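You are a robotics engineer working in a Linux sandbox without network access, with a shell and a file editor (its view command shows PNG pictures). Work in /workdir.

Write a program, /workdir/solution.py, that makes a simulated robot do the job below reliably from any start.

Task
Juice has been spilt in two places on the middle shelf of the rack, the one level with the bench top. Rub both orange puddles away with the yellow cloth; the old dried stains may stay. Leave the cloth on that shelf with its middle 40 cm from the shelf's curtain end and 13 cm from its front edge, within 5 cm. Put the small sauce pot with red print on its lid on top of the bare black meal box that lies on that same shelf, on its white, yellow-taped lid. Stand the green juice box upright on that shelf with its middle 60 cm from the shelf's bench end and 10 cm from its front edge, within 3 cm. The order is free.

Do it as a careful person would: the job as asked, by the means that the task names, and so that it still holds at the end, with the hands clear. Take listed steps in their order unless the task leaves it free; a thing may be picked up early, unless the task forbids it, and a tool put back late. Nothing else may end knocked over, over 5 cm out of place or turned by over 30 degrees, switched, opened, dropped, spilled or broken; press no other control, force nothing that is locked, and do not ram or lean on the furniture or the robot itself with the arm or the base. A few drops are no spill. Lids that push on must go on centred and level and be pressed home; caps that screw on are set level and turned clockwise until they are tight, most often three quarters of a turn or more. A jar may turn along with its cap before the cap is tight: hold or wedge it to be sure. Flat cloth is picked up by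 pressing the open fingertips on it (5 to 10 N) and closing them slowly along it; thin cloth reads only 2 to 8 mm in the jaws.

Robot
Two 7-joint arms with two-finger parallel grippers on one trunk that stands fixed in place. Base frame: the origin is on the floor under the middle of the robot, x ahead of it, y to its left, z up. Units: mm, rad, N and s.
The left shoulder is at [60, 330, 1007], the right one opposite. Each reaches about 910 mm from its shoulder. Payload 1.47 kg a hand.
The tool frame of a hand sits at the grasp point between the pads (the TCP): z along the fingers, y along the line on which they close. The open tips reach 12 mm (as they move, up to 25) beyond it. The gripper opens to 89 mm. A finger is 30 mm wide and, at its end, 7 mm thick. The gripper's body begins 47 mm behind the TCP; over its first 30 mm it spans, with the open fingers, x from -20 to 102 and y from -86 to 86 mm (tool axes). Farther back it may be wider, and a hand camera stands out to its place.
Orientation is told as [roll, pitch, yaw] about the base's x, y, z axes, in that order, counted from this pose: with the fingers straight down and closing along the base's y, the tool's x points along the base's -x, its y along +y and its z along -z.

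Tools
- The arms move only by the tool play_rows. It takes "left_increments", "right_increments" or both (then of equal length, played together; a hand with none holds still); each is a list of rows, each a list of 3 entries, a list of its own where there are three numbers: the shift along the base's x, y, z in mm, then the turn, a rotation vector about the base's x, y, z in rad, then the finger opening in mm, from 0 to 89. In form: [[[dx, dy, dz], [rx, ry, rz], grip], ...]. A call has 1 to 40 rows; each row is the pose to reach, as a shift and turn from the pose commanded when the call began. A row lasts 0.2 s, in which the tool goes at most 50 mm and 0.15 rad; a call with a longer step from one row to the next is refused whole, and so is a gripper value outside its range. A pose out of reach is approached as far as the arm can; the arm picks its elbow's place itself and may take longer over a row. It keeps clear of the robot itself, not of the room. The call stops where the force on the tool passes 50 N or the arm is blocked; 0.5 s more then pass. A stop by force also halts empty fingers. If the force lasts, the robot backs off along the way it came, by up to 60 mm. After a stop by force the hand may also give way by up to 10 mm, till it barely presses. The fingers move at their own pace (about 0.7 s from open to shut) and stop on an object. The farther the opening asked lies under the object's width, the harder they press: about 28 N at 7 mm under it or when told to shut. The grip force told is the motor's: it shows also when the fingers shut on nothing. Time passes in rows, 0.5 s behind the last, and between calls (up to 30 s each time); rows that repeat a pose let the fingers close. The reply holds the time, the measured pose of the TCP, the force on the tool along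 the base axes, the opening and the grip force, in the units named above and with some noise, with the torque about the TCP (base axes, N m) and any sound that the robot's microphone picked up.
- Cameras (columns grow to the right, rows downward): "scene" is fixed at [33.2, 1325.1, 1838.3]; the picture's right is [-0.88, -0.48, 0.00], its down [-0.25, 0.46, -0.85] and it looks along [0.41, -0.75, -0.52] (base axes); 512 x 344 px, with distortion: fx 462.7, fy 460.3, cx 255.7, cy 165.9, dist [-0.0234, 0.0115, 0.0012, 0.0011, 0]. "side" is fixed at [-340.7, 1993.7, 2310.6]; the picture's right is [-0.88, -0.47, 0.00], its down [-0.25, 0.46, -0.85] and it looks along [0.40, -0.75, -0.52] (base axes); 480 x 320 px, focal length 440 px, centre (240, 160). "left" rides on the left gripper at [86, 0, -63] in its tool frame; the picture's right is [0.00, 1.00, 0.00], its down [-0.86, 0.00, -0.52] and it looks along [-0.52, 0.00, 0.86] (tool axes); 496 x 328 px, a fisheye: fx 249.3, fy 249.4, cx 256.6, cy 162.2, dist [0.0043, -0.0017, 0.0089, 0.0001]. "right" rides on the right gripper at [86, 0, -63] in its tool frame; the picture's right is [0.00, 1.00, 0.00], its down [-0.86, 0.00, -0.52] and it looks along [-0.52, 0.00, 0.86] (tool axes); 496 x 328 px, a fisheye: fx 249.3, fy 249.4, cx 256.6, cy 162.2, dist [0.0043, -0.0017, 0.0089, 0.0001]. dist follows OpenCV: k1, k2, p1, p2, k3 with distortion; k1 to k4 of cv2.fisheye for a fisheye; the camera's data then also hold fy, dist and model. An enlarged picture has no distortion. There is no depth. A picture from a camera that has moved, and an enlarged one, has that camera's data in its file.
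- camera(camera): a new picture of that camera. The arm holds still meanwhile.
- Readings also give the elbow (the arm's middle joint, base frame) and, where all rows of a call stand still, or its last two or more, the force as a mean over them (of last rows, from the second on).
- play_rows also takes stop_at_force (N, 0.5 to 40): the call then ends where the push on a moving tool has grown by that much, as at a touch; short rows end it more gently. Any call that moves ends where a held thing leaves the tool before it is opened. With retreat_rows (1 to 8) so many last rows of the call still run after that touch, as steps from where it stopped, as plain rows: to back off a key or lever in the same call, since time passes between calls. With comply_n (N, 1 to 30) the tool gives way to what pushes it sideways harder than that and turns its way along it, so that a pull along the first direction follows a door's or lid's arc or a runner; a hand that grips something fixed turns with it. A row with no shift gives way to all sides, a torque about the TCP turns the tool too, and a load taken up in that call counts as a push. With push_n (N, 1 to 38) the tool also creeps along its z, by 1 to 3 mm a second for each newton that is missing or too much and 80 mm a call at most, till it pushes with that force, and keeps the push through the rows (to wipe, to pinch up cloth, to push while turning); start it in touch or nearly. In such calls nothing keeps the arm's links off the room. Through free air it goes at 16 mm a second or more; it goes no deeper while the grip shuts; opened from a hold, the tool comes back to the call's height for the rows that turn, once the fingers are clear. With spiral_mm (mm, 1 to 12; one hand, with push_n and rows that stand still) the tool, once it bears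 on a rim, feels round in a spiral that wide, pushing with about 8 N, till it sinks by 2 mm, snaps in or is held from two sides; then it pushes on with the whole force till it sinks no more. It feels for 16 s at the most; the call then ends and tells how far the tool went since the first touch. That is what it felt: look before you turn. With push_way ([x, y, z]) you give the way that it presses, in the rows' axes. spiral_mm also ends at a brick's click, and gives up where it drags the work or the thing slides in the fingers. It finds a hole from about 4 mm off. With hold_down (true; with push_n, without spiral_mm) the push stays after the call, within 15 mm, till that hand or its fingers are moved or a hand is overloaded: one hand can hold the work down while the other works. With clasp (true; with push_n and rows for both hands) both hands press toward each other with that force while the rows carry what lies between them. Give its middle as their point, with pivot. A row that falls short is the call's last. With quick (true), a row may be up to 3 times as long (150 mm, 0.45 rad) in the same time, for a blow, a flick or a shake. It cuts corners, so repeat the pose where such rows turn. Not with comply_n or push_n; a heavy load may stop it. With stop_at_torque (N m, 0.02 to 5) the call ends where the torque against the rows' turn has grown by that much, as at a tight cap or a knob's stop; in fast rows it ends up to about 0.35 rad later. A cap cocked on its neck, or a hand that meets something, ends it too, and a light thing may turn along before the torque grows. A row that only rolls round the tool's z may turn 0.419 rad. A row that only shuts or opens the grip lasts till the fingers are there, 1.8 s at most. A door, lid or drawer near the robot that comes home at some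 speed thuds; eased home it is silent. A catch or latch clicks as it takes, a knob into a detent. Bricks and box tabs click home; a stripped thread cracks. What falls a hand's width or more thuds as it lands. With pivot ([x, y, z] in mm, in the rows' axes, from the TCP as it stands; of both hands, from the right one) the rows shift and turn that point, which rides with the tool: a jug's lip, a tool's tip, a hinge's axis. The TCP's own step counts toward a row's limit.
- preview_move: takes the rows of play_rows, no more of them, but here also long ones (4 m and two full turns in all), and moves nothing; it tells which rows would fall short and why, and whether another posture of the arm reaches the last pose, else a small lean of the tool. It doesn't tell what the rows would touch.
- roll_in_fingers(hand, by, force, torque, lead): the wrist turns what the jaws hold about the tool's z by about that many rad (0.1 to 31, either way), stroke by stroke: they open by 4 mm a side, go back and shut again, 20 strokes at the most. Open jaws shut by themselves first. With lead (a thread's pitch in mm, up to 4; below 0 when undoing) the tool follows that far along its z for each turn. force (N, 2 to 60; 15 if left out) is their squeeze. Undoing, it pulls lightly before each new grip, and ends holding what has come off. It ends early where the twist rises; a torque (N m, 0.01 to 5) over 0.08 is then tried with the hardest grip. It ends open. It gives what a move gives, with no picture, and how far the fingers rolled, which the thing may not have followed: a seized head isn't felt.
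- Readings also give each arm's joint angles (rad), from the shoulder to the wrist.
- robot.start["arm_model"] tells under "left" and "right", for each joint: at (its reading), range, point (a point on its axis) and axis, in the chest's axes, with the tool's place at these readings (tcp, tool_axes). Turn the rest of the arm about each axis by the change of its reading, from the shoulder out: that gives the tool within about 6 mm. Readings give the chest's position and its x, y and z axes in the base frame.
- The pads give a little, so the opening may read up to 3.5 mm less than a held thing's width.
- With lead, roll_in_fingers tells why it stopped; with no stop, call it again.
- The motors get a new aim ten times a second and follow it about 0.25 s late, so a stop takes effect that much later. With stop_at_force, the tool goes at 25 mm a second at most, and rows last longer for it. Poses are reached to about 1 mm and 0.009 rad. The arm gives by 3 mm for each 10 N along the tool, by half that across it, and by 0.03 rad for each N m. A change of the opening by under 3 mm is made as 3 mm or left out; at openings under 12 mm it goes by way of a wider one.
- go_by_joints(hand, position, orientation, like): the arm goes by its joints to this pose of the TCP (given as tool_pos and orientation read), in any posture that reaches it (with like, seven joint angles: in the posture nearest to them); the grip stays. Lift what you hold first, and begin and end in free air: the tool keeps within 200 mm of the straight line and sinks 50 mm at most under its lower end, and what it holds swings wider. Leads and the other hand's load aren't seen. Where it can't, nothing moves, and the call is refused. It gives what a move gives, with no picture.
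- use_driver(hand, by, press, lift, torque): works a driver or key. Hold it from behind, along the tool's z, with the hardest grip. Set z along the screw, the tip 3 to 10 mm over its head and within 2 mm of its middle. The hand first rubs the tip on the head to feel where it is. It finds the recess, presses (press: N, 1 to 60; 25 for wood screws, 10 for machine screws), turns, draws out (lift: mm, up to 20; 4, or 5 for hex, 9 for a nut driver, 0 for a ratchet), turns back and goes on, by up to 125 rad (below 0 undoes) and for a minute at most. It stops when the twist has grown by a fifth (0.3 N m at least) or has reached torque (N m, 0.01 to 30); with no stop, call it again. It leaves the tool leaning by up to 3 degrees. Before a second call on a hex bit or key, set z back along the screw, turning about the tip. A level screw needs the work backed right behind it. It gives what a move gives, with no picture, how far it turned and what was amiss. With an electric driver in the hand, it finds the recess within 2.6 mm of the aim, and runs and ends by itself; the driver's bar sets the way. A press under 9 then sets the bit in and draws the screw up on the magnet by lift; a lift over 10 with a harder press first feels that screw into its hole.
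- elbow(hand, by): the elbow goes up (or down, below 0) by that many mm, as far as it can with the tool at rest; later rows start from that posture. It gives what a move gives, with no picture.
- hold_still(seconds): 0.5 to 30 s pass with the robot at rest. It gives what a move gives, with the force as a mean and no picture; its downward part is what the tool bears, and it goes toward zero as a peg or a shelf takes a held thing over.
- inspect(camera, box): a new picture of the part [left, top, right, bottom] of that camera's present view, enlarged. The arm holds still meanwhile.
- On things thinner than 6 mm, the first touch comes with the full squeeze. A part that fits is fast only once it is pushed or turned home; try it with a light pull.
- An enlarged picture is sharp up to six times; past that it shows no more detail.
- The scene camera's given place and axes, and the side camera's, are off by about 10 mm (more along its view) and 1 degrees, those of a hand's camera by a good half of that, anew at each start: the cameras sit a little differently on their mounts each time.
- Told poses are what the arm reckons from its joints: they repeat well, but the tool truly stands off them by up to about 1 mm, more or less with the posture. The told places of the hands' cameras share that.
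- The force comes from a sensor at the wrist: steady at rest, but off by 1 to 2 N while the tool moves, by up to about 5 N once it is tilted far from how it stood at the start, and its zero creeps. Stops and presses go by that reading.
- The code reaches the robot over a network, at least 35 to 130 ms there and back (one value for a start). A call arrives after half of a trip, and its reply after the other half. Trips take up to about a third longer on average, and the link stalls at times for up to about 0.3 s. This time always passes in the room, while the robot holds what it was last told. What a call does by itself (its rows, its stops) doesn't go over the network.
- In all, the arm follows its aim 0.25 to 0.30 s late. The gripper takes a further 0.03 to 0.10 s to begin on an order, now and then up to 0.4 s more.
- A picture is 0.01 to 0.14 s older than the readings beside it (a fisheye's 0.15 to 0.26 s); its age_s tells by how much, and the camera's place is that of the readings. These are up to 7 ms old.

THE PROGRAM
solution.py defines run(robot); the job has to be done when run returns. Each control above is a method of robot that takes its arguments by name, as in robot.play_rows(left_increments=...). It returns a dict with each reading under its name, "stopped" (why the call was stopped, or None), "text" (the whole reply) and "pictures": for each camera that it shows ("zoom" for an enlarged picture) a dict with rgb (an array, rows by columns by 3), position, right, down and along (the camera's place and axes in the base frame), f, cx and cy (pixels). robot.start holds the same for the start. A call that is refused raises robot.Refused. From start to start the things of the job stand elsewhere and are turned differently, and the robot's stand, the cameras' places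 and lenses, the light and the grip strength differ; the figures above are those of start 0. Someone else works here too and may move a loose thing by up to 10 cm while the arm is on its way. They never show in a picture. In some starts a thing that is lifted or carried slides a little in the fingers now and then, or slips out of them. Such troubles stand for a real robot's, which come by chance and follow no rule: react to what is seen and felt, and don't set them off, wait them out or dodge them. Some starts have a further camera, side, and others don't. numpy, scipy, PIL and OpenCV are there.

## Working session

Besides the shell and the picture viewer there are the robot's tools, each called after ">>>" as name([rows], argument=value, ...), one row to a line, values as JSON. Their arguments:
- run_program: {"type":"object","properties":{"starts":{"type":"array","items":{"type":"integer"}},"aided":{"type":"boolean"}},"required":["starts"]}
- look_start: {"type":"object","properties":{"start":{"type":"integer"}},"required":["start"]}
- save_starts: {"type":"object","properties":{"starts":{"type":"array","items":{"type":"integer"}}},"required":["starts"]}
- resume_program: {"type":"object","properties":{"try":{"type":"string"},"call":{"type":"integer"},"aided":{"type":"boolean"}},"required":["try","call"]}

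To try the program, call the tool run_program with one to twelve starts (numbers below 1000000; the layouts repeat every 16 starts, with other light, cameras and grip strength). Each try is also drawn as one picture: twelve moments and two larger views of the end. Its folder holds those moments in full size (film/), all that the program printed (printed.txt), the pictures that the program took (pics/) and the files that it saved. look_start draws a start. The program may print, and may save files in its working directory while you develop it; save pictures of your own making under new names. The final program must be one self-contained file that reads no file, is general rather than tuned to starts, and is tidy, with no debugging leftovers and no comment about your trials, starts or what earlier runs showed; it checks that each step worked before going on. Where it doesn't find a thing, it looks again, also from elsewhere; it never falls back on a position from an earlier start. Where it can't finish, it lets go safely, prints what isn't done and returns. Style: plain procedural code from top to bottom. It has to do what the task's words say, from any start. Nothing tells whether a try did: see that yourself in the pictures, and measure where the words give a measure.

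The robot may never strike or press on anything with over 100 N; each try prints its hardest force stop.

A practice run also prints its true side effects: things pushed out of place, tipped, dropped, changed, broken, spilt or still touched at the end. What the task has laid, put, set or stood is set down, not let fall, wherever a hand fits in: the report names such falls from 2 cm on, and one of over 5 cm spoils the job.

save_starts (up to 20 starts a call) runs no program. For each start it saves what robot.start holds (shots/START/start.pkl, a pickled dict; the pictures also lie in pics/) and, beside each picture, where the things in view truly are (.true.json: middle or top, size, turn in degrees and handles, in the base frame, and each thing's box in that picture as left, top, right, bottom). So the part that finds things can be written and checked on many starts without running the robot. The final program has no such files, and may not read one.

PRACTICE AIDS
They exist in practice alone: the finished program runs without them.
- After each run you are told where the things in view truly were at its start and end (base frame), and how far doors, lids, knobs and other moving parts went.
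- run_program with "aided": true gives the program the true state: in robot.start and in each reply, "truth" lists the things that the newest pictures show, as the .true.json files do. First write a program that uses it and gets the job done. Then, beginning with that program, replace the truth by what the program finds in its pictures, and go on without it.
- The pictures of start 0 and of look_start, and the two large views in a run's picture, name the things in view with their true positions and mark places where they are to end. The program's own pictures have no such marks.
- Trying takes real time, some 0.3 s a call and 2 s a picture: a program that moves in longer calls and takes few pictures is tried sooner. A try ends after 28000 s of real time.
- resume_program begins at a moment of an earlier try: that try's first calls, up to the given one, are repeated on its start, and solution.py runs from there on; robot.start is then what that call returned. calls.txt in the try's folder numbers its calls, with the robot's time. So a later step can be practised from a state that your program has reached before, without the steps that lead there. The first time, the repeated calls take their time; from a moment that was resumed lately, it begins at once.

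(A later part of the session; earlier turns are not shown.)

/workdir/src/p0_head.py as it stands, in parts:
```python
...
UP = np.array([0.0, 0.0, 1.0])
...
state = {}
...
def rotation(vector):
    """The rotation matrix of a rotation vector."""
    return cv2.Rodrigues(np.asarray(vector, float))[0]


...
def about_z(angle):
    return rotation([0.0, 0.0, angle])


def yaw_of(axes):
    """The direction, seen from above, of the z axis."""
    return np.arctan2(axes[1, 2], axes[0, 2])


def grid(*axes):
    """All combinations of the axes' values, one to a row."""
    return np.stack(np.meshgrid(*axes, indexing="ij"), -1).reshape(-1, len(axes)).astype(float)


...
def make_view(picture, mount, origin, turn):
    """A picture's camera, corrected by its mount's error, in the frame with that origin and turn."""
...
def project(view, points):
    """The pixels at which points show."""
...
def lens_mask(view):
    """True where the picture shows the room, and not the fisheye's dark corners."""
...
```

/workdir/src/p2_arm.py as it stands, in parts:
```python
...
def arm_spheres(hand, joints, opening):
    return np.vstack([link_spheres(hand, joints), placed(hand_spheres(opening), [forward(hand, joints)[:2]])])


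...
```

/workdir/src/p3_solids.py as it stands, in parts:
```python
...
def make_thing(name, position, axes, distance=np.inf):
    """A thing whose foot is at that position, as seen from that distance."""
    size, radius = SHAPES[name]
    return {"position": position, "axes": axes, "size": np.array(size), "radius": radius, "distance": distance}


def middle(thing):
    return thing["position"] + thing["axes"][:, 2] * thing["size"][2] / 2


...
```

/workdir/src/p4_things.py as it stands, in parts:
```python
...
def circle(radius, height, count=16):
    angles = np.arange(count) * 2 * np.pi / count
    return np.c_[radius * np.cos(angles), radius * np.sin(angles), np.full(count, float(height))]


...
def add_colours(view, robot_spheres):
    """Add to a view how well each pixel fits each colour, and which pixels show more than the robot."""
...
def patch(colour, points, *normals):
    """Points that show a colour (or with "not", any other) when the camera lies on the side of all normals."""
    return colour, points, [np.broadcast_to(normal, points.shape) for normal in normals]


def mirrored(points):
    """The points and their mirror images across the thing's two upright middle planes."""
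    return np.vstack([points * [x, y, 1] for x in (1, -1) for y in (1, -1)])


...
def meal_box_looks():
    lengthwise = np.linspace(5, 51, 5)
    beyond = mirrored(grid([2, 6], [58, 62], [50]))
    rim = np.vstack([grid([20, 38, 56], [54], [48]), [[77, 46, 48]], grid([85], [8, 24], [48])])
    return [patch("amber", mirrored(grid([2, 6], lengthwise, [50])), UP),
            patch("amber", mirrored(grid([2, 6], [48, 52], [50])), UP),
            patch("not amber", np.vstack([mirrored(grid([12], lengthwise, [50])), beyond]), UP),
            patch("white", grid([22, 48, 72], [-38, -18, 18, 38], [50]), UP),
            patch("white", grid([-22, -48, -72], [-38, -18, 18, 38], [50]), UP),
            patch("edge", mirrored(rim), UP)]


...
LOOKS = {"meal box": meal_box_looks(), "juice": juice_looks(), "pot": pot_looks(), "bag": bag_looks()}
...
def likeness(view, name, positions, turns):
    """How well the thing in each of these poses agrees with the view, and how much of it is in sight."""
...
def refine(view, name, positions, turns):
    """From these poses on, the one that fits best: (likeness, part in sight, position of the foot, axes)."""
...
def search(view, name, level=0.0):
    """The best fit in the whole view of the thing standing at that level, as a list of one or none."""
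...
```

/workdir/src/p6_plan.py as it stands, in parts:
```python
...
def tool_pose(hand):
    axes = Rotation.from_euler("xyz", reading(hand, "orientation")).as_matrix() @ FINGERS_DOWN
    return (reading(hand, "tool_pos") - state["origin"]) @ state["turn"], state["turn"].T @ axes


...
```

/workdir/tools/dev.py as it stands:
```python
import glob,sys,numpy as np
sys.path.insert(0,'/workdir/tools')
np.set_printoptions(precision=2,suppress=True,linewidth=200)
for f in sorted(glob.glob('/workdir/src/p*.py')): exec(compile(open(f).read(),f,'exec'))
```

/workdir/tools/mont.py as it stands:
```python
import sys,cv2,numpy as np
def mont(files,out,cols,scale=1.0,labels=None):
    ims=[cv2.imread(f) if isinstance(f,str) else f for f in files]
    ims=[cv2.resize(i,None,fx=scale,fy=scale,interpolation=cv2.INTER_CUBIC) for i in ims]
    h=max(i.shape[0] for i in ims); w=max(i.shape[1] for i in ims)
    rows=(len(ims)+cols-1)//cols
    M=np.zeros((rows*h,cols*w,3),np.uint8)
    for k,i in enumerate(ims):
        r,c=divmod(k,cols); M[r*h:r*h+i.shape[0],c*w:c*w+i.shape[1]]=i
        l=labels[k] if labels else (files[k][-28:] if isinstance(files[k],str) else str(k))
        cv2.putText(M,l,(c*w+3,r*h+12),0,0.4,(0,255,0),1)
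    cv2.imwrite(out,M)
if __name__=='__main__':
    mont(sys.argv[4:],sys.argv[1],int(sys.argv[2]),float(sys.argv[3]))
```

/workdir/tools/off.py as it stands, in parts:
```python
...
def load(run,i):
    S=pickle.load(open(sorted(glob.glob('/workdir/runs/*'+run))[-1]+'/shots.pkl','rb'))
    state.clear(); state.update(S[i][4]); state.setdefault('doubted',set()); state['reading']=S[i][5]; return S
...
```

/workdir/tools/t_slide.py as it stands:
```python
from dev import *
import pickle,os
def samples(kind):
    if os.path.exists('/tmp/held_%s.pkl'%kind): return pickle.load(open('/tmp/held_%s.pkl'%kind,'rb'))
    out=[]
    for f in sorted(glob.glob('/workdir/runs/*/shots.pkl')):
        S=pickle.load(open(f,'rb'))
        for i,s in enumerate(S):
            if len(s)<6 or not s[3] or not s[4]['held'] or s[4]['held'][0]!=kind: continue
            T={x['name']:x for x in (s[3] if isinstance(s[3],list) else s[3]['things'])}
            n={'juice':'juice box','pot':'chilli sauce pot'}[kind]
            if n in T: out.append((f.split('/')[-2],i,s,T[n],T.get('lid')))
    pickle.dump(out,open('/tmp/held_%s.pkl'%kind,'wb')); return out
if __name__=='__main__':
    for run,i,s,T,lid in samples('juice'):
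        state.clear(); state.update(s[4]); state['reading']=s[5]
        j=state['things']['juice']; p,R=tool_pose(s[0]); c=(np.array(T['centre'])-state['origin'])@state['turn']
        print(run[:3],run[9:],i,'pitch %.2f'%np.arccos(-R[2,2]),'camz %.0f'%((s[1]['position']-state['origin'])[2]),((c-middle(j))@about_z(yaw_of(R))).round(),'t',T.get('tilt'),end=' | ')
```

View /workdir/v/a.png

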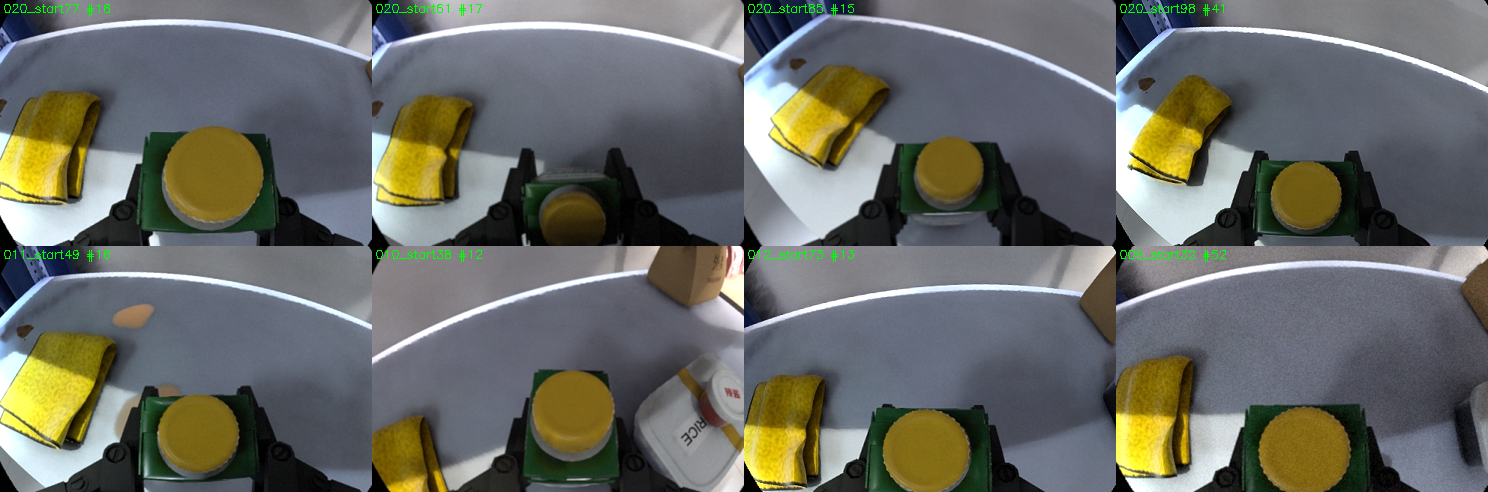

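```bash
cd /workdir/tools && cat > t_hold.py <<'E'
from t_slide import *
from mont import mont
def setup(s):
    state.clear(); state.update(s[4]); state['reading']=s[5]; state.setdefault('doubted',set())
    return add_colours(make_view(s[1],state['mount'][s[0]],state['origin'],state['turn']),np.vstack([arm_spheres(*a) for a in s[2]]))
if __name__=='__main__':
    ims=[];lab=[]
    for run,i,s,T,lid in samples('juice'):
        if (run,i) not in (('020_start77',18),('020_start61',17),('020_start85',15),('010_start38',12)): continue
        v=setup(s); j=state['things']['juice']; c=(np.array(T['centre'])-state['origin'])@state['turn']
        R=j['axes'] if T['tilt']<10 else rotation(-np.radians(18)*about_z(yaw_of(tool_pose(s[0])[1]))[:,1])@j['axes']
        foot=c-59*R[:,2]; print(run,lid and ((np.array(lid['centre'])-state['origin'])@state['turn']-foot)@R, lid and lid.get('size'), T.get('size'))
        im=np.ascontiguousarray(cv2.resize(s[1]['rgb'][...,::-1],None,fx=3,fy=3)); im=cv2.convertScaleAbs(im,alpha=1.5)
        for P,col in ((circle(14,118,24),(0,0,255)),(grid([-19,19],np.arange(-24,25,4),[105]),(255,0,255))):
            for u in project(v,foot+P@R.T): cv2.circle(im,tuple(np.int32(u*3+1)),2,col,-1)
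        m=np.uint8(np.dstack([v['free']*.6,v['colours']['green'],v['colours']['amber']])*255)
        ims+= [im[450:984,450:1100], cv2.resize(m,None,fx=3,fy=3)[450:984,450:1100]]; lab+=[run,'']
    mont(ims,'/workdir/v/a.png',4,0.55,lab)
E
python3 t_hold.py
```

```text
010_start38 [ -0.1   -0.11 116.  ] [27.0, 27.0, 11.0] [48.0, 38.0, 118.0]
020_start61 [ -0.46   0.73 115.92] [27.0, 27.0, 11.0] [48.0, 38.0, 118.0]
020_start77 [ -0.01  -0.26 116.  ] [27.0, 27.0, 11.0] [48.0, 38.0, 118.0]
020_start85 [  0.26   1.08 116.  ] [27.0, 27.0, 11.0] [48.0, 38.0, 118.0]
```

View /workdir/v/a.png

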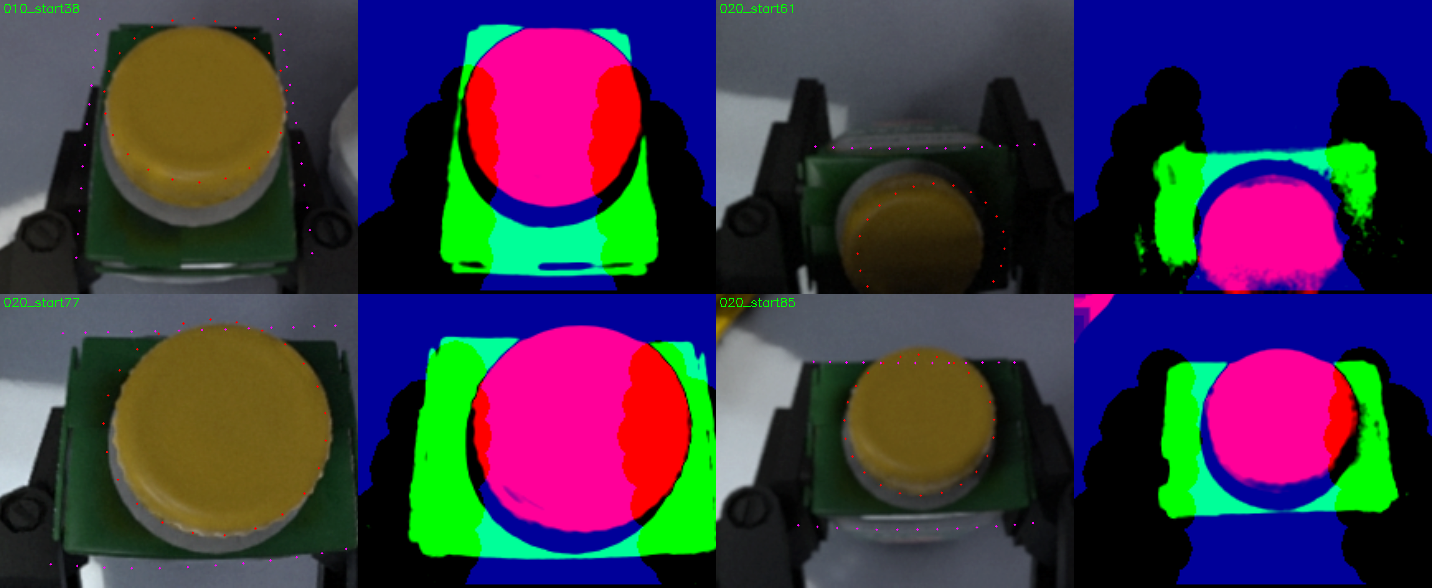

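```bash
cd /workdir/tools && cat > t_hold2.py <<'E'
from t_hold import *
import time
def held_looks():
    inside=mirrored(np.vstack([grid([15.5,16.5],[15,19],[105]),grid([10,14],[20,21],[105])]))
    outside=mirrored(np.vstack([grid([18.5,19.5,21],[12,18],[105]),grid([8,14],[23.5,25],[105])]))
    return [patch("amber", np.vstack([circle(r,117) for r in (10,12,13)]), UP),
            patch("not amber", np.vstack([circle(r,117) for r in (14.5,15.5,17.5)]), UP),
            patch("green", inside, UP), patch("not green", outside, UP)]
LOOKS['held']=held_looks()
state['things']={}
for run,i,s,T,lid in samples('juice'):
    v=setup(s); j=state['things'].pop('juice'); p,R=tool_pose(s[0]); c=(np.array(T['centre'])-state['origin'])@state['turn']
    t=time.time(); v['free']=np.float32(lens_mask(v))
    level=about_z(yaw_of(R)); best=np.array([0,0,-12,0.0])
    for step,n in ((np.array([3,2,4,0.1]),(4,1,4,5)),(np.array([1,1,1.5,0.04]),(2,1,2,3)),(np.array([.5,.5,.7,0.02]),(2,1,2,3))):
        G=best+grid(*[np.arange(-k,k+1) for k in n])*step
        turns=Rotation.from_rotvec(np.outer(G[:,3],level[:,1])).as_matrix()@j['axes']
        pos=j['position']+110*j['axes'][:,2]+G[:,:3]@level.T-110*turns[:,:,2]
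        sc,sh=likeness(v,'held',pos,turns); k=np.argmax(sc); best=G[k]
    tr=((c-middle(j))@level).round(); est=((pos[k]+59*turns[k][:,2]-middle(j))@level).round()
    print(run[:3],run[9:],i,'true',tr,T['tilt'],'est',est,'%.0f'%np.degrees(best[3]),'score %.2f shown %.2f'%(sc[k],sh[k]),'%.1fs'%(time.time()-t))
E
python3 t_hold2.py
```

```text
009 32 52 true [ 2. -1. -2.] 0 est [-3. -0. -1.] 2 score 0.98 shown 0.79 0.5s
010 36 12 true [-2. -1.  1.] 0 est [-4.  1.  3.] 1 score 0.97 shown 0.98 0.6s
010 37 10 true [-1. -1. -3.] 4 est [-1. -1. -2.] -2 score 0.95 shown 1.00 0.5s
010 38 12 true [2. 1. 2.] 0 est [1. 1. 3.] -1 score 0.91 shown 1.00 0.6s
010 41 11 true [-2.  0.  1.] 0 est [-4. -3.  2.] 1 score 0.96 shown 0.63 0.7s
010 42 10 true [ 1. -0.  0.] 1 est [-1. -4.  1.] 2 score 0.96 shown 1.00 0.6s
010 43 12 true [ 0. -0. -1.] 0 est [-5.  1.  2.] 5 score 0.97 shown 1.00 0.5s
011 49 16 true [ -2.  -0. -12.] 6 est [  1.  -2. -11.] -7 score 0.92 shown 1.00 0.5s
011 50 16 true [  2.   1. -13.] 1 est [-5. -1. -9.] 7 score 0.93 shown 0.94 0.5s
011 51 10 true [-1.  0. -2.] 0 est [-5. -2.  3.] 3 score 0.94 shown 1.00 0.6s
011 55 10 true [ 0. -1. -1.] 0 est [-7. -2.  1.] 6 score 0.93 shown 1.00 0.6s
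011 56 10 true [-0.  0. -1.] 1 est [-5. -2.  2.] 5 score 0.96 shown 1.00 0.7s
011 60 10 true [-2.  0.  1.] 1 est [-5. -3.  3.] 3 score 0.96 shown 1.00 0.7s
011 61 18 true [-2. -0. -1.] 0 est [-5.  1.  3.] 3 score 0.97 shown 1.00 0.7s
011 62 10 true [-2.  0.  1.] 0 est [-5. -2.  3.] 3 score 0.97 shown 1.00 0.7s
011 63 10 true [-1.  0. -1.] 0 est [-5. -0.  2.] 5 score 0.98 shown 0.85 0.7s
011 64 10 true [-2.  0.  1.] 0 est [-3. -1.  1.] 2 score 0.96 shown 1.00 0.7s
012 65 12 true [-2.  0.  1.] 0 est [-3. -0.  2.] 2 score 0.98 shown 1.00 0.7s
012 66 24 true [  2.   1. -17.] 0 est [ -0.  -2. -17.] 2 score 0.92 shown 1.00 0.7s
012 67 13 true [-2.  0. -1.] 0 est [-5. -1.  2.] 3 score 0.96 shown 1.00 0.6s
012 68 13 true [-2.  0.  1.] 0 est [-4. -1.  3.] 2 score 0.96 shown 0.89 0.6s
012 72 13 true [-4.  1. -2.] 4 est [-9. -0. -0.] 2 score 0.96 shown 1.00 0.7s
012 73 13 true [-2.  0. -2.] 5 est [-3. -1. -1.] -5 score 0.96 shown 0.79 0.7s
012 77 12 true [-1. -0. -1.] 0 est [-4. -3.  2.] 3 score 0.98 shown 1.00 0.7s
012 78 12 true [-4.  2.  1.] 0 est [-5. -0.  3.] 3 score 0.96 shown 1.00 0.6s
013 80 14 true [0. 0. 1.] 1 est [16.  2. -3.] -13 score 0.80 shown 1.00 0.6s
013 81 19 true [17. -2. -2.] 4 est [ 5. -3. -4.] 2 score 0.69 shown 1.00 0.6s
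013 82 16 true [-0.  3. -1.] 3 est [17.  3. -5.] -13 score 0.75 shown 1.00 0.6s
013 83 15 true [ 0. -0. -0.] 0 est [ 31.   1. -22.] -28 score 0.54 shown 1.00 0.6s
013 85 14 true [-1. -0.  1.] 1 est [13. -3. -3.] -11 score 0.78 shown 1.00 0.6s
013 88 17 true [ 0.  4. -2.] 3 est [ 31.  -3. -23.] -26 score 0.59 shown 1.00 0.5s
020 100 15 true [-1. -1. -0.] 0 est [-3.  0.  1.] 2 score 0.94 shown 0.89 0.7s
020 41 15 true [ 3.  1. -2.] 0 est [-3. -3.  0.] 3 score 0.98 shown 0.81 0.6s
020 61 17 true [  1.  -1. -20.] 18 est [  9.   3. -18.] -25 score 0.79 shown 0.88 0.6s
020 61 21 true [-1. -2. -1.] 2 est [ 35.   1. -21.] -31 score 0.42 shown 1.00 0.5s
020 65 18 true [-2. -0. -0.] 0 est [-5.  0.  2.] 3 score 0.97 shown 1.00 0.6s
020 66 17 true [-1. -0. -0.] 0 est [-7. -1.  4.] 6 score 0.98 shown 0.98 0.6s
020 77 18 true [-2. -0. -1.] 0 est [-3. -1.  1.] 0 score 0.95 shown 0.99 0.7s
020 85 15 true [  2.  -0. -22.] 1 est [ -2.  -1. -17.] 5 score 0.95 shown 1.00 0.6s
020 98 41 true [ -0.   1. -20.] 5 est [ -1.  -1. -19.] -3 score 0.95 shown 0.99 0.6s
```

```bash
cd /workdir/tools && python3 - <<'E'
from t_hold import *
S=pickle.load(open('../runs/020_start61/shots.pkl','rb'))
for i in (24,25,26,27,28,29,30,31,39):
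    v=setup(S[i]); state['things']['juice']=make_thing('juice',np.array([100,600,0.]),about_z(0.35))
    f=search(v,'meal box'); j=search(v,'juice'); k=state['things']['juice']
    print(i,'box',f and '%.2f/%.2f %s'%f[0][:3],'| juice',j and '%.2f/%.2f %s'%j[0][:3],'there %.2f/%.2f'%refine(v,'juice',k['position'][None],k['axes'][None])[:2],'amber at',project(v,k['position']+118*UP))
E
cat t_all.py
```

```text
24 box 0.77/0.62 [ 80.85 654.15   0.  ] | juice 0.85/1.00 [ 99.  601.2   0. ] there 0.85/1.00 amber at [44.44 63.89]
25 box 0.77/0.61 [ 80.85 651.35   0.  ] | juice 0.84/1.00 [ 99.6 597.9   0. ] there 0.84/1.00 amber at [45.45 60.86]
26 box 0.72/0.56 [ 82.25 691.25   0.  ] | juice 0.72/1.00 [ 40.2 523.2   0. ] there 0.50/0.35 amber at [108.69 -16.45]
27 box 0.75/0.55 [ 83.65 659.4    0.  ] | juice 0.87/1.00 [104.4 607.8   0. ] there 0.87/1.00 amber at [ 12.72 165.02]
28 box 0.83/0.59 [ 83.65 652.05   0.  ] | juice 0.83/1.00 [100.8 595.8   0. ] there 0.83/1.00 amber at [34.35 75.34]
29 box 0.76/0.56 [114.1  143.85   0.  ] | juice 0.67/0.93 [129.9 567.3   0. ] there 0.55/0.50 amber at [-11.85 168.47]
30 box 0.91/0.37 [114.8 204.4   0. ] | juice 0.82/1.00 [ 99.  606.9   0. ] there 0.82/1.00 amber at [109.4  113.89]
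31 box 0.77/0.64 [ 95.55 673.05   0.  ] | juice 0.76/1.00 [ 97.5 606.    0. ] there 0.76/1.00 amber at [ 72.23 186.83]
39 box 0.71/0.55 [ 83.3  694.05   0.  ] | juice 0.72/1.00 [ 40.5 523.8   0. ] there 0.50/0.36 amber at [109.04 -16.06]
# python3 tools/t_all.py name[,name] [glob] : detector over recorded shots, without knowledge of the thing itself
from dev import *
import pickle,time,multiprocessing as mp
N={'pot':'chilli sauce pot','meal box':'taped box of rice','juice':'juice box','bag':None}
names=sys.argv[1].split(','); pat=sys.argv[2] if len(sys.argv)>2 else '*'
cv2.setNumThreads(1)
for k in SURE: SURE[k]=.5
def one(f):
    S=pickle.load(open(f,'rb')); out=[]
    for i,(hand,pic,arms,T,st,rd) in enumerate(S):
        if not T or i>(14 if '011' in f else 32): continue
        T={x['name']:x for x in (T if isinstance(T,list) else T['things'])}
        state.clear(); state.update(st); state.setdefault('doubted',set()); state['reading']=rd
        v=add_colours(make_view(pic,state['mount'][hand],state['origin'],state['turn']),np.vstack([arm_spheres(*a) for a in arms]))
        tr=lambda n:(np.array(T[N[n]]['centre'])-state['origin'])@state['turn'] if N[n] else np.array([298,136,0])
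        for n in names:
            if state['held'] and state['held'][0]==n or (N[n] and N[n] not in T): continue
            state['things']={k:t for k,t in st['things'].items() if k!=n}; state['doubted']=set()
            fit=best_fit(v,n)
            if fit is None or fit[1]<.78: continue
            sc,seen,pos,R=fit
            e=np.linalg.norm((middle(make_thing(n,pos,R))-tr(n))[:2])
            out.append((n,f.split('/')[-2].replace('_start',':'),i,round(float(sc),2),round(float(e)),T[N[n]]['tilt'] if N[n] else 0,int(np.degrees(np.arccos(np.clip(R[2,2],-1,1))))))
    return out
if __name__=='__main__':
    R=sum(mp.Pool(2).map(one,sorted(glob.glob('/workdir/runs/%s/shots.pkl'%pat)),1),[])
    for n in names:
        for lying in (0,1):
            A=[r for r in R if r[0]==n and (r[5]>45)==lying]
            good=sorted([r for r in A if r[4]<13 and (r[6]>45)==lying],key=lambda r:r[3]); bad=sorted([r for r in A if r not in good],key=lambda r:-r[3])
            if not A: continue
            print('==',n,'lying' if lying else 'upright','true',len(good),np.percentile([r[3] for r in good] or [0],[0,2,10,50]),'err',np.percentile([r[4] for r in good] or [0],[50,90,100]))
            print(' low ',[r[1:5] for r in good[:6]]); print(' false',[r[1:5] for r in bad[:10]])
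```

```bash
cd /workdir && ls && wc -l src/* && cat build.sh && cat src/p0_head.py src/p1_rack.py
```

```text
bak
build.sh
pics
runs
shots
solution.py
src
start0
tools
v
  115 src/p0_head.py
  100 src/p1_rack.py
   85 src/p2_arm.py
   90 src/p3_solids.py
  204 src/p4_things.py
  112 src/p5_notice.py
  132 src/p6_plan.py
  171 src/p7_move.py
  440 src/p8_jobs.py
 1449 total
#!/bin/bash
# build.sh [final]
cd /workdir; cat src/p*.py > solution.py
[ "$1" = final ] || cat tools/debug_tail.py $1 >> solution.py
python3 -m py_compile solution.py && rm -rf __pycache__
"""Wipe two puddles off a rack shelf, put a sauce pot on a meal box and stand a juice box on its mark.

The rack is found first. From then on everything is reckoned in the shelf frame (mm):
x runs from the front edge to the back, y from the bench end to the curtain end, z up from the shelf.
"""
import cv2
import numpy as np
from scipy import ndimage
from scipy.spatial.transform import Rotation

HANDS = ("left", "right")
UP = np.array([0.0, 0.0, 1.0])

# The rack.
SHELF_DEPTH, SHELF_LENGTH, SHELF_HEIGHT = 420.0, 1200.0, 909.0
LIP, POST, INSET, HEADROOM, LOWER_SHELF = 35.0, 40.0, 1.5, 400.0, -433.0

# Where the juice box and the cloth are to end.
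JUICE_GOAL, CLOTH_GOAL = np.array([100.0, 600.0, 0.0]), np.array([130.0, SHELF_LENGTH - 400.0, 0.0])

# What the program knows: the shelf frame, the cameras' mounts, the things, and what the robot is doing.
state = {}


# ---------------------------------------------------------------- geometry

def rotation(vector):
    """The rotation matrix of a rotation vector."""
    return cv2.Rodrigues(np.asarray(vector, float))[0]


def rotation_vector(matrix):
    return Rotation.from_matrix(matrix).as_rotvec()


def about_z(angle):
    return rotation([0.0, 0.0, angle])


def yaw_of(axes):
    """The direction, seen from above, of the z axis."""
    return np.arctan2(axes[1, 2], axes[0, 2])


def grid(*axes):
    """All combinations of the axes' values, one to a row."""
    return np.stack(np.meshgrid(*axes, indexing="ij"), -1).reshape(-1, len(axes)).astype(float)


def unit(vectors):
    return vectors / (np.linalg.norm(vectors, axis=-1, keepdims=True) + 1e-9)


# ---------------------------------------------------------------- cameras

def make_view(picture, mount, origin, turn):
    """A picture's camera, corrected by its mount's error, in the frame with that origin and turn."""
    axes = np.array([picture["right"], picture["down"], picture["along"]], float)
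    position = np.asarray(picture["position"], float) + mount[:3] @ axes
    return {"rgb": picture["rgb"], "position": (position - origin) @ turn, "axes": rotation(mount[3:]) @ axes @ turn,
            "focal": np.array([picture["f"], picture.get("fy", picture["f"])]),
            "centre": np.array([picture["cx"], picture["cy"]]),
            "fisheye": picture["dist"] if picture.get("model") == "fisheye" else None}


def fisheye_stretch(view, angle):
    k, square = view["fisheye"], angle * angle
    return 1 + square * (k[0] + square * (k[1] + square * (k[2] + square * k[3])))


def project(view, points):
    """The pixels at which points show."""
    local = (points - view["position"]) @ view["axes"].T
    if view["fisheye"] is None:
        scale = 1 / np.maximum(local[..., 2], 1e-3)
    else:
        radius = np.hypot(local[..., 0], local[..., 1]) + 1e-9
        angle = np.arctan2(radius, local[..., 2])
        scale = angle * fisheye_stretch(view, angle) / radius
    return view["centre"] + view["focal"] * local[..., :2] * scale[..., None]


def rays(view, pixels):
    """The directions in which pixels look."""
    flat = (pixels - view["centre"]) / view["focal"]
    radius = np.linalg.norm(flat, axis=-1, keepdims=True) + 1e-9
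    angle = np.arctan(radius)
    if view["fisheye"] is not None:
        for _ in range(8):
            angle = radius / fisheye_stretch(view, angle)
    return np.concatenate([flat / radius * np.sin(angle), np.cos(angle)], -1) @ view["axes"]


def on_level(view, pixels, height):
    """Where the pixels' rays meet the level plane at that height."""
    ray = rays(view, np.asarray(pixels, float))
    return view["position"] + ray * (height - view["position"][2]) / np.minimum(ray[..., 2:], -1e-3)


def sample(image, pixels):
    """The image's values at the pixels, zero outside."""
    flat = np.clip(pixels.reshape(-1, 2), -1e4, 1e4).astype(np.float32)
    padded = np.resize(flat, (len(flat) // 1024 + 1, 1024, 2))
    values = cv2.remap(image, padded, None, cv2.INTER_LINEAR)
    return values.reshape(-1, *image.shape[2:])[:len(flat)].reshape(pixels.shape[:-1] + image.shape[2:])


def lens_mask(view):
    """True where the picture shows the room, and not the fisheye's dark corners."""
    height, width = view["rgb"].shape[:2]
    columns, lines = np.meshgrid(np.arange(width), np.arange(height))
    inside = (columns > 1) & (lines > 1) & (columns < width - 2) & (lines < height - 2)
    if view["fisheye"] is not None:
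        inside &= np.hypot(columns - view["centre"][0], lines - view["centre"][1]) < 1.05 * view["focal"][0]
    return inside


# ---------------------------------------------------------------- finding the rack

def rack_edges():
    """Short pieces of the rack's edges: their middles, directions, and the way to their brighter side."""
    along, deep = np.array([0.0, 1.0, 0.0]), np.array([1.0, 0.0, 0.0])
    lines = [((INSET, 60, 0), along, SHELF_LENGTH - 120, deep),
             ((INSET, 60, -LIP), along, SHELF_LENGTH - 120, UP),
             ((SHELF_DEPTH - INSET, 60, 0), along, SHELF_LENGTH - 120, -deep),
             ((INSET, 60, LOWER_SHELF), along, SHELF_LENGTH - 120, deep)]
    for end, inward in ((0, along), (SHELF_LENGTH, -along)):
        lines += [((60, end, 0) + INSET * inward, deep, SHELF_DEPTH - 120, inward), ((0, end, -600), UP, 800, inward)]
    pieces = [(np.array(start) + way * step, way, bright) for start, way, length, bright in lines
              for step in np.arange(10, length, 20)]
    return [np.array(column, float) for column in zip(*pieces)]


def brightness(view, blur):
    return cv2.GaussianBlur(np.log(view["rgb"].mean(2, dtype=np.float32) + 8), (0, 0), blur)


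def edge_normals(view, middles, ways, bright):
    """Where edge pieces show, and their normals in the picture, toward the brighter side."""
    pixels = project(view, middles)
    normals = unit(project(view, middles + ways) - pixels)[..., ::-1] * [1, -1]
    side = np.sum(normals * (project(view, middles + bright) - pixels), -1, keepdims=True)
    return pixels, normals * np.sign(side)


def rack_frame(pose):
    """Origin and turn of the shelf frame for a pose: x, y and z of the shelf's centre, and its yaw."""
    turn = about_z(pose[3])
    return pose[:3] - turn @ [SHELF_DEPTH / 2, SHELF_LENGTH / 2, 0], turn


def search_rack(pictures):
    """The rack's rough pose: the one whose edges meet the most contrast in the pictures."""
    middles, ways, bright = rack_edges()
    middles, ways, bright = middles[::3] - [SHELF_DEPTH / 2, SHELF_LENGTH / 2, 0], ways[::3], bright[::3]
    slopes = []
    for _, picture in pictures:
        view = make_view(picture, np.zeros(6), np.zeros(3), np.eye(3))
        level = brightness(view, 2.0)
        slope = np.dstack(np.gradient(level)[::-1])
        slope = slope / (np.linalg.norm(slope, axis=2, keepdims=True) + 0.02)
        clear = ndimage.binary_erosion(lens_mask(view) & (level > np.median(level) - 0.8), iterations=3)
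        slopes.append((view, np.float32(slope * clear[..., None])))
    best_score, best = -np.inf, None
    for yaw in np.arange(-0.3, 0.31, 0.025):
        turn = about_z(yaw)
        centres = grid(np.arange(560, 1000, 12), np.arange(-300, 700, 25), [SHELF_HEIGHT])
        score = np.zeros(len(centres))
        for view, slope in slopes:
            pixels, normals = edge_normals(view, centres[:, None] + middles @ turn.T, ways @ turn.T, bright @ turn.T)
            score += np.sum(np.maximum(np.sum(sample(slope, pixels) * normals, -1), 0) ** 3, 1)
        if score.max() > best_score:
            best_score, best = score.max(), np.append(centres[score.argmax()], yaw)
    return best, best_score / (len(middles) * len(pictures))


def fit_rack(pictures, pose):
    """Fit the rack's pose and both hand cameras' mounts to the edges in the pictures."""
    middles, ways, bright = rack_edges()
    spread = np.array([60, 60, 1, 0.05] + [5, 5, 5, 0.009, 0.009, 0.009] * 2)
    prior = np.concatenate([pose[:2], [SHELF_HEIGHT, pose[3]], np.zeros(12)])
    offsets = np.arange(-24, 24.1, 0.5)

    def views_at(values):
        mounts = dict(zip(HANDS, values[4:].reshape(2, 6)))
        return [make_view(picture, mounts[hand], *rack_frame(values[:4])) for hand, picture in pictures]

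    levels = [brightness(view, 0.8) for view in views_at(prior)]
    masks = [np.float32(ndimage.binary_erosion(lens_mask(view) & (level > np.median(level) - 1.1), iterations=2))
             for view, level in zip(views_at(prior), levels)]
    values = prior.copy()
    for widths in ((7, 6, 5, 4, 3, 2.5), (3, 2, 1.5, 1.2, 1.0)):
        nudged = [views_at(values + 0.01 * step) for step in np.diag(spread)]
        profiles, slopes = [], []
        for index, view in enumerate(views_at(values)):
            pixels, normals = edge_normals(view, middles, ways, bright)
            strip = (project(view, middles[:, None] + ways[:, None] * np.linspace(-8, 8, 5)[:, None])[:, :, None]
                     + offsets[:, None] * normals[:, None, None])
            rise = np.gradient(sample(levels[index], strip).mean(1), offsets, axis=1)
            rise = np.maximum(rise, -0.3 * rise) * (sample(masks[index], strip).min(1) > 0.99)
            peaks = rise * (rise >= ndimage.maximum_filter1d(rise, 5, axis=1))
            shown = sample(masks[index], pixels) > 0.99
            profiles.append(((peaks / (peaks + 0.03)) ** 2)[shown])
            slopes.append(np.stack([np.sum((project(other[index], middles) - pixels) * normals, 1) / 0.01
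                                    for other in nudged], 1)[shown])
        profiles, slopes = np.concatenate(profiles), np.concatenate(slopes)
        change, known = np.zeros(len(values)), (prior - values) / spread
        for width in np.repeat(widths, 6):
            match = profiles * np.exp(-0.5 * ((offsets - (slopes @ change)[:, None]) / width) ** 2)
            total = match.sum(1) + 1e-9
            weight = total / (total + 0.15) / (2 * width ** 2)
            change = np.linalg.solve(slopes.T * weight @ slopes + np.eye(len(values)),
                                     slopes.T * weight @ (match @ offsets / total) + known)
        values = values + change * spread
    return values[:4], dict(zip(HANDS, values[4:].reshape(2, 6))), np.mean(total > 0.1)
```

```bash
cd /workdir && cat src/p2_arm.py src/p3_solids.py
```

```text
# ---------------------------------------------------------------- the arms' shape and kinematics

FINGERS_DOWN = np.diag([-1.0, 1.0, -1.0])


def tool_axes(yaw, pitch, roll=0.0, camera_ahead=True):
    """Fingers down, swung forward by pitch and sideways by roll, heading along yaw."""
    return (about_z(yaw) @ rotation([0, -pitch, 0]) @ rotation([roll, 0, 0])
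            @ about_z(np.pi * camera_ahead) @ FINGERS_DOWN)


def tip_reach(opening):
    """How far the fingertips stand out beyond the TCP."""
    return np.sqrt(55.0 ** 2 - (opening / 2 - 9) ** 2) - 30


def hand_spheres(opening):
    """Spheres (x, y, z, radius in the tool frame) that cover the fingers, the gripper and its camera."""
    half, tip, shut = opening / 2, tip_reach(opening), 89 - opening
    finger = np.vstack([grid([-12.5, 0, 12.5], [half + 3.5], tip - np.array([3.5, 15, 28, 40]), [3.5]),
                        grid([-7, 7], [half + 8], tip - np.array([17, 32, 46]), [7]),
                        np.linspace([0, half + 14, tip - 50, 10], [0, 78 - 0.3 * shut, -72 + 0.3 * shut, 9], 4),
                        [[0, 62 - 0.15 * shut, -85 + 0.1 * shut, 9]]])
    return np.vstack([finger, finger * [1, -1, 1, 1],
                      grid([-16, 16], [-45, -15, 15, 45], [-56], [8]), grid([0], [-29, 0, 29], [-74], [26]),
                      grid([0], [-22, 22], [-105], [32]), grid([0], [-13, 13], [-140], [38]),
                      grid([-48], [-20, 0, 20], [-98, -117], [13]), grid([0], [0], [-180, -220, -262], [44]),
                      [[55, 0, -120, 9], [72, 0, -108, 9], [95, 0, -87, 21]]])


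def placed(spheres, poses):
    """The spheres as they stand at each of these poses, all in one list."""
    centres = np.vstack([position + spheres[:, :3] @ axes.T for position, axes in poses])
    return np.c_[centres, np.tile(spheres[:, 3], len(poses))]


def forward(hand, joints):
    """The TCP, the tool's axes, and a point and the axis of each joint."""
    model = state["model"][hand]
    turn, shift = state["turn"].T, (state["chest"] - state["origin"]) @ state["turn"]
    points, axes = np.empty((7, 3)), np.empty((7, 3))
    for k, (point, axis, angle) in enumerate(zip(model["point"], model["axis"], joints - model["at"])):
        points[k], axes[k] = turn @ point + shift, turn @ axis
        turn = turn @ rotation(axis * angle)
        shift = points[k] - turn @ point
    return turn @ model["tcp"] + shift, turn @ model["tool_axes"].T, points, axes


def inverse(hand, joints, position, axes, rounds=8):
    """The joints at a pose, reached by the least motion as the arm does it; None if it is out of reach."""
    limits = state["model"][hand]["range"]
    for _ in range(rounds):
        tcp, tool, points, hinges = forward(hand, joints)
        error = np.append((position - tcp) / 300, cv2.Rodrigues(axes @ tool.T)[0])
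        if np.abs(error).max() < 1e-3:
            return joints if np.all((joints > limits[:, 0] + 0.04) & (joints < limits[:, 1] - 0.04)) else None
        jacobian = np.vstack([np.cross(hinges, tcp - points).T / 300, hinges.T])
        step = jacobian.T @ np.linalg.solve(jacobian @ jacobian.T + 1e-4 * np.eye(6), error)
        joints = joints + step * min(1.0, 0.4 / np.abs(step).max())
    return None


def link_spheres(hand, joints):
    """Spheres that cover the arm from the shoulder to the wrist."""
    _, _, points, hinges = forward(hand, joints)
    shoulder, elbow, wrist = points[0], points[3], points[4]
    forearm = hinges[4] * np.sign(hinges[4] @ (elbow - wrist))
    housing = wrist + 0.6 * (points[6] - wrist - (points[6] - wrist) @ hinges[6] * hinges[6])
    centres = np.vstack([np.linspace(shoulder, elbow, 4), wrist + np.outer([250, 185, 120, 60], forearm),
                         wrist + np.outer([-25, 25], hinges[5]), housing])
    return np.c_[centres, [70, 70, 70, 75, 65, 60, 58, 55, 50, 50, 54]]


def arm_spheres(hand, joints, opening):
    return np.vstack([link_spheres(hand, joints), placed(hand_spheres(opening), [forward(hand, joints)[:2]])])


def load_arm_model(start):
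    state["chest"] = np.array(start["chest position"], float)
    state["model"] = {hand: {key: np.array(value, float) for key, value in start["arm_model"][hand].items()}
                      for hand in HANDS}
    for model in state["model"].values():
        model["axis"] = unit(model["axis"])


# ---------------------------------------------------------------- what stands in the way

# For each thing: the size of the block that holds it, and the radius of that block's upright edges.
SHAPES = {"pot": ([54.0, 54.0, 32.0], 27.0), "meal box": ([171.0, 110.0, 50.0], 25.0),
          "juice": ([38.0, 48.0, 118.0], 3.0), "bag": ([139.0, 209.0, 312.0], 5.0)}


def block(low, high, caution):
    """A solid: middle, axes, half sizes, edge radius, and the distance over which it is to be feared."""
    low, high = np.array(low, float), np.array(high, float)
    return (low + high) / 2, np.eye(3), (high - low) / 2, 0.0, caution


POSTS = [block([x, y, -900], [x + POST, y + POST, 1000], 7.0)
         for x in (0, SHELF_DEPTH - POST) for y in (0, SHELF_LENGTH - POST)]
FURNITURE = {"shelf": block([0, 0, -LIP], [SHELF_DEPTH, SHELF_LENGTH, 0], 1.5),
             "upper shelf": block([0, 0, HEADROOM], [SHELF_DEPTH, SHELF_LENGTH, 1400], 6.0),
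             "slip": block([-10, SHELF_LENGTH - 130, HEADROOM - 70], [20, SHELF_LENGTH, 900], 6.0),
             "wall": block([SHELF_DEPTH + 10, -1000, -900], [1000, 2000, 900], 6.0),
             "bench": block([-280, -1000, -900], [1000, -10, 15], 7.0),
             "bench things": block([-30, -1000, 0], [1000, -30, 300], 7.0),
             "curtain": block([-120, SHELF_LENGTH + 5, -900], [1000, 2000, 900], 7.0),
             **{f"post {k}": post for k, post in enumerate(POSTS)}}


def make_thing(name, position, axes, distance=np.inf):
    """A thing whose foot is at that position, as seen from that distance."""
    size, radius = SHAPES[name]
    return {"position": position, "axes": axes, "size": np.array(size), "radius": radius, "distance": distance}


def middle(thing):
    return thing["position"] + thing["axes"][:, 2] * thing["size"][2] / 2


def standing(axes):
    return axes[2, 2] > 0.8


def solid_of(thing):
    return middle(thing), thing["axes"], thing["size"] / 2, thing["radius"], thing.get("caution", 5.0)


def stacked(solids):
    return [np.array(column, float) for column in zip(*solids)]


def surroundings(hand, without=()):
    """All that this hand's arm has to keep clear of: the furniture, the things and the other arm at rest."""
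    other = HANDS[hand == "left"]
    joints = state["rest"][other]
    arm = np.vstack([link_spheres(other, joints)[[3, 5, 7, 10]], np.append(forward(other, joints)[0] + 60 * UP, 100)])
    return stacked([solid for name, solid in FURNITURE.items() if name not in without]
                   + [solid_of(thing) for name, thing in state["things"].items() if name not in without]
                   + [(sphere[:3], np.eye(3), np.full(3, sphere[3]), sphere[3], 8.0) for sphere in arm])


def gaps(spheres, solids):
    """The distance from each sphere to each solid, below zero where they overlap."""
    middles, axes, halves, radii, _ = solids
    local = spheres[..., :3] @ np.hstack(axes) - np.einsum("mi,mij->mj", middles, axes).ravel()
    x, y, z = (np.abs(local[..., k::3]) - halves[:, k] for k in range(3))
    x, y = x + radii, y + radii
    side = np.hypot(np.maximum(x, 0), np.maximum(y, 0)) + np.minimum(np.maximum(x, y), 0) - radii
    return np.hypot(np.maximum(side, 0), np.maximum(z, 0)) + np.minimum(np.maximum(side, z), 0) - spheres[..., 3:]


def risk(spheres, solids):
    """Near 0 with room all round, 1 or more where the spheres touch a solid."""
    nearest = gaps(spheres, solids).reshape(-1, len(solids[0])).min(0)
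    return np.exp(np.minimum(-nearest / solids[4], 10)).sum()


def unblocked(eye, points, without):
    """Which points no thing hides from an eye."""
    clear = np.ones(points.shape[:-1], bool)
    for name, thing in state["things"].items():
        if name not in (without, "cloth"):
            way = (points - eye) @ thing["axes"] + 1e-6
            through, reach = (middle(thing) - eye) @ thing["axes"] / way, np.abs(thing["size"] / 2 / way)
            enter, leave = (through - reach).max(-1), (through + reach).min(-1)
            clear &= (enter > leave) | (enter > 0.995) | (leave < 0)
    return clear


def in_sight(view, points, without):
    """How freely the camera sees each point past the robot and the other things, from 0 to 1."""
    return sample(view["free"], project(view, points)) * unblocked(view["position"], points, without)
```

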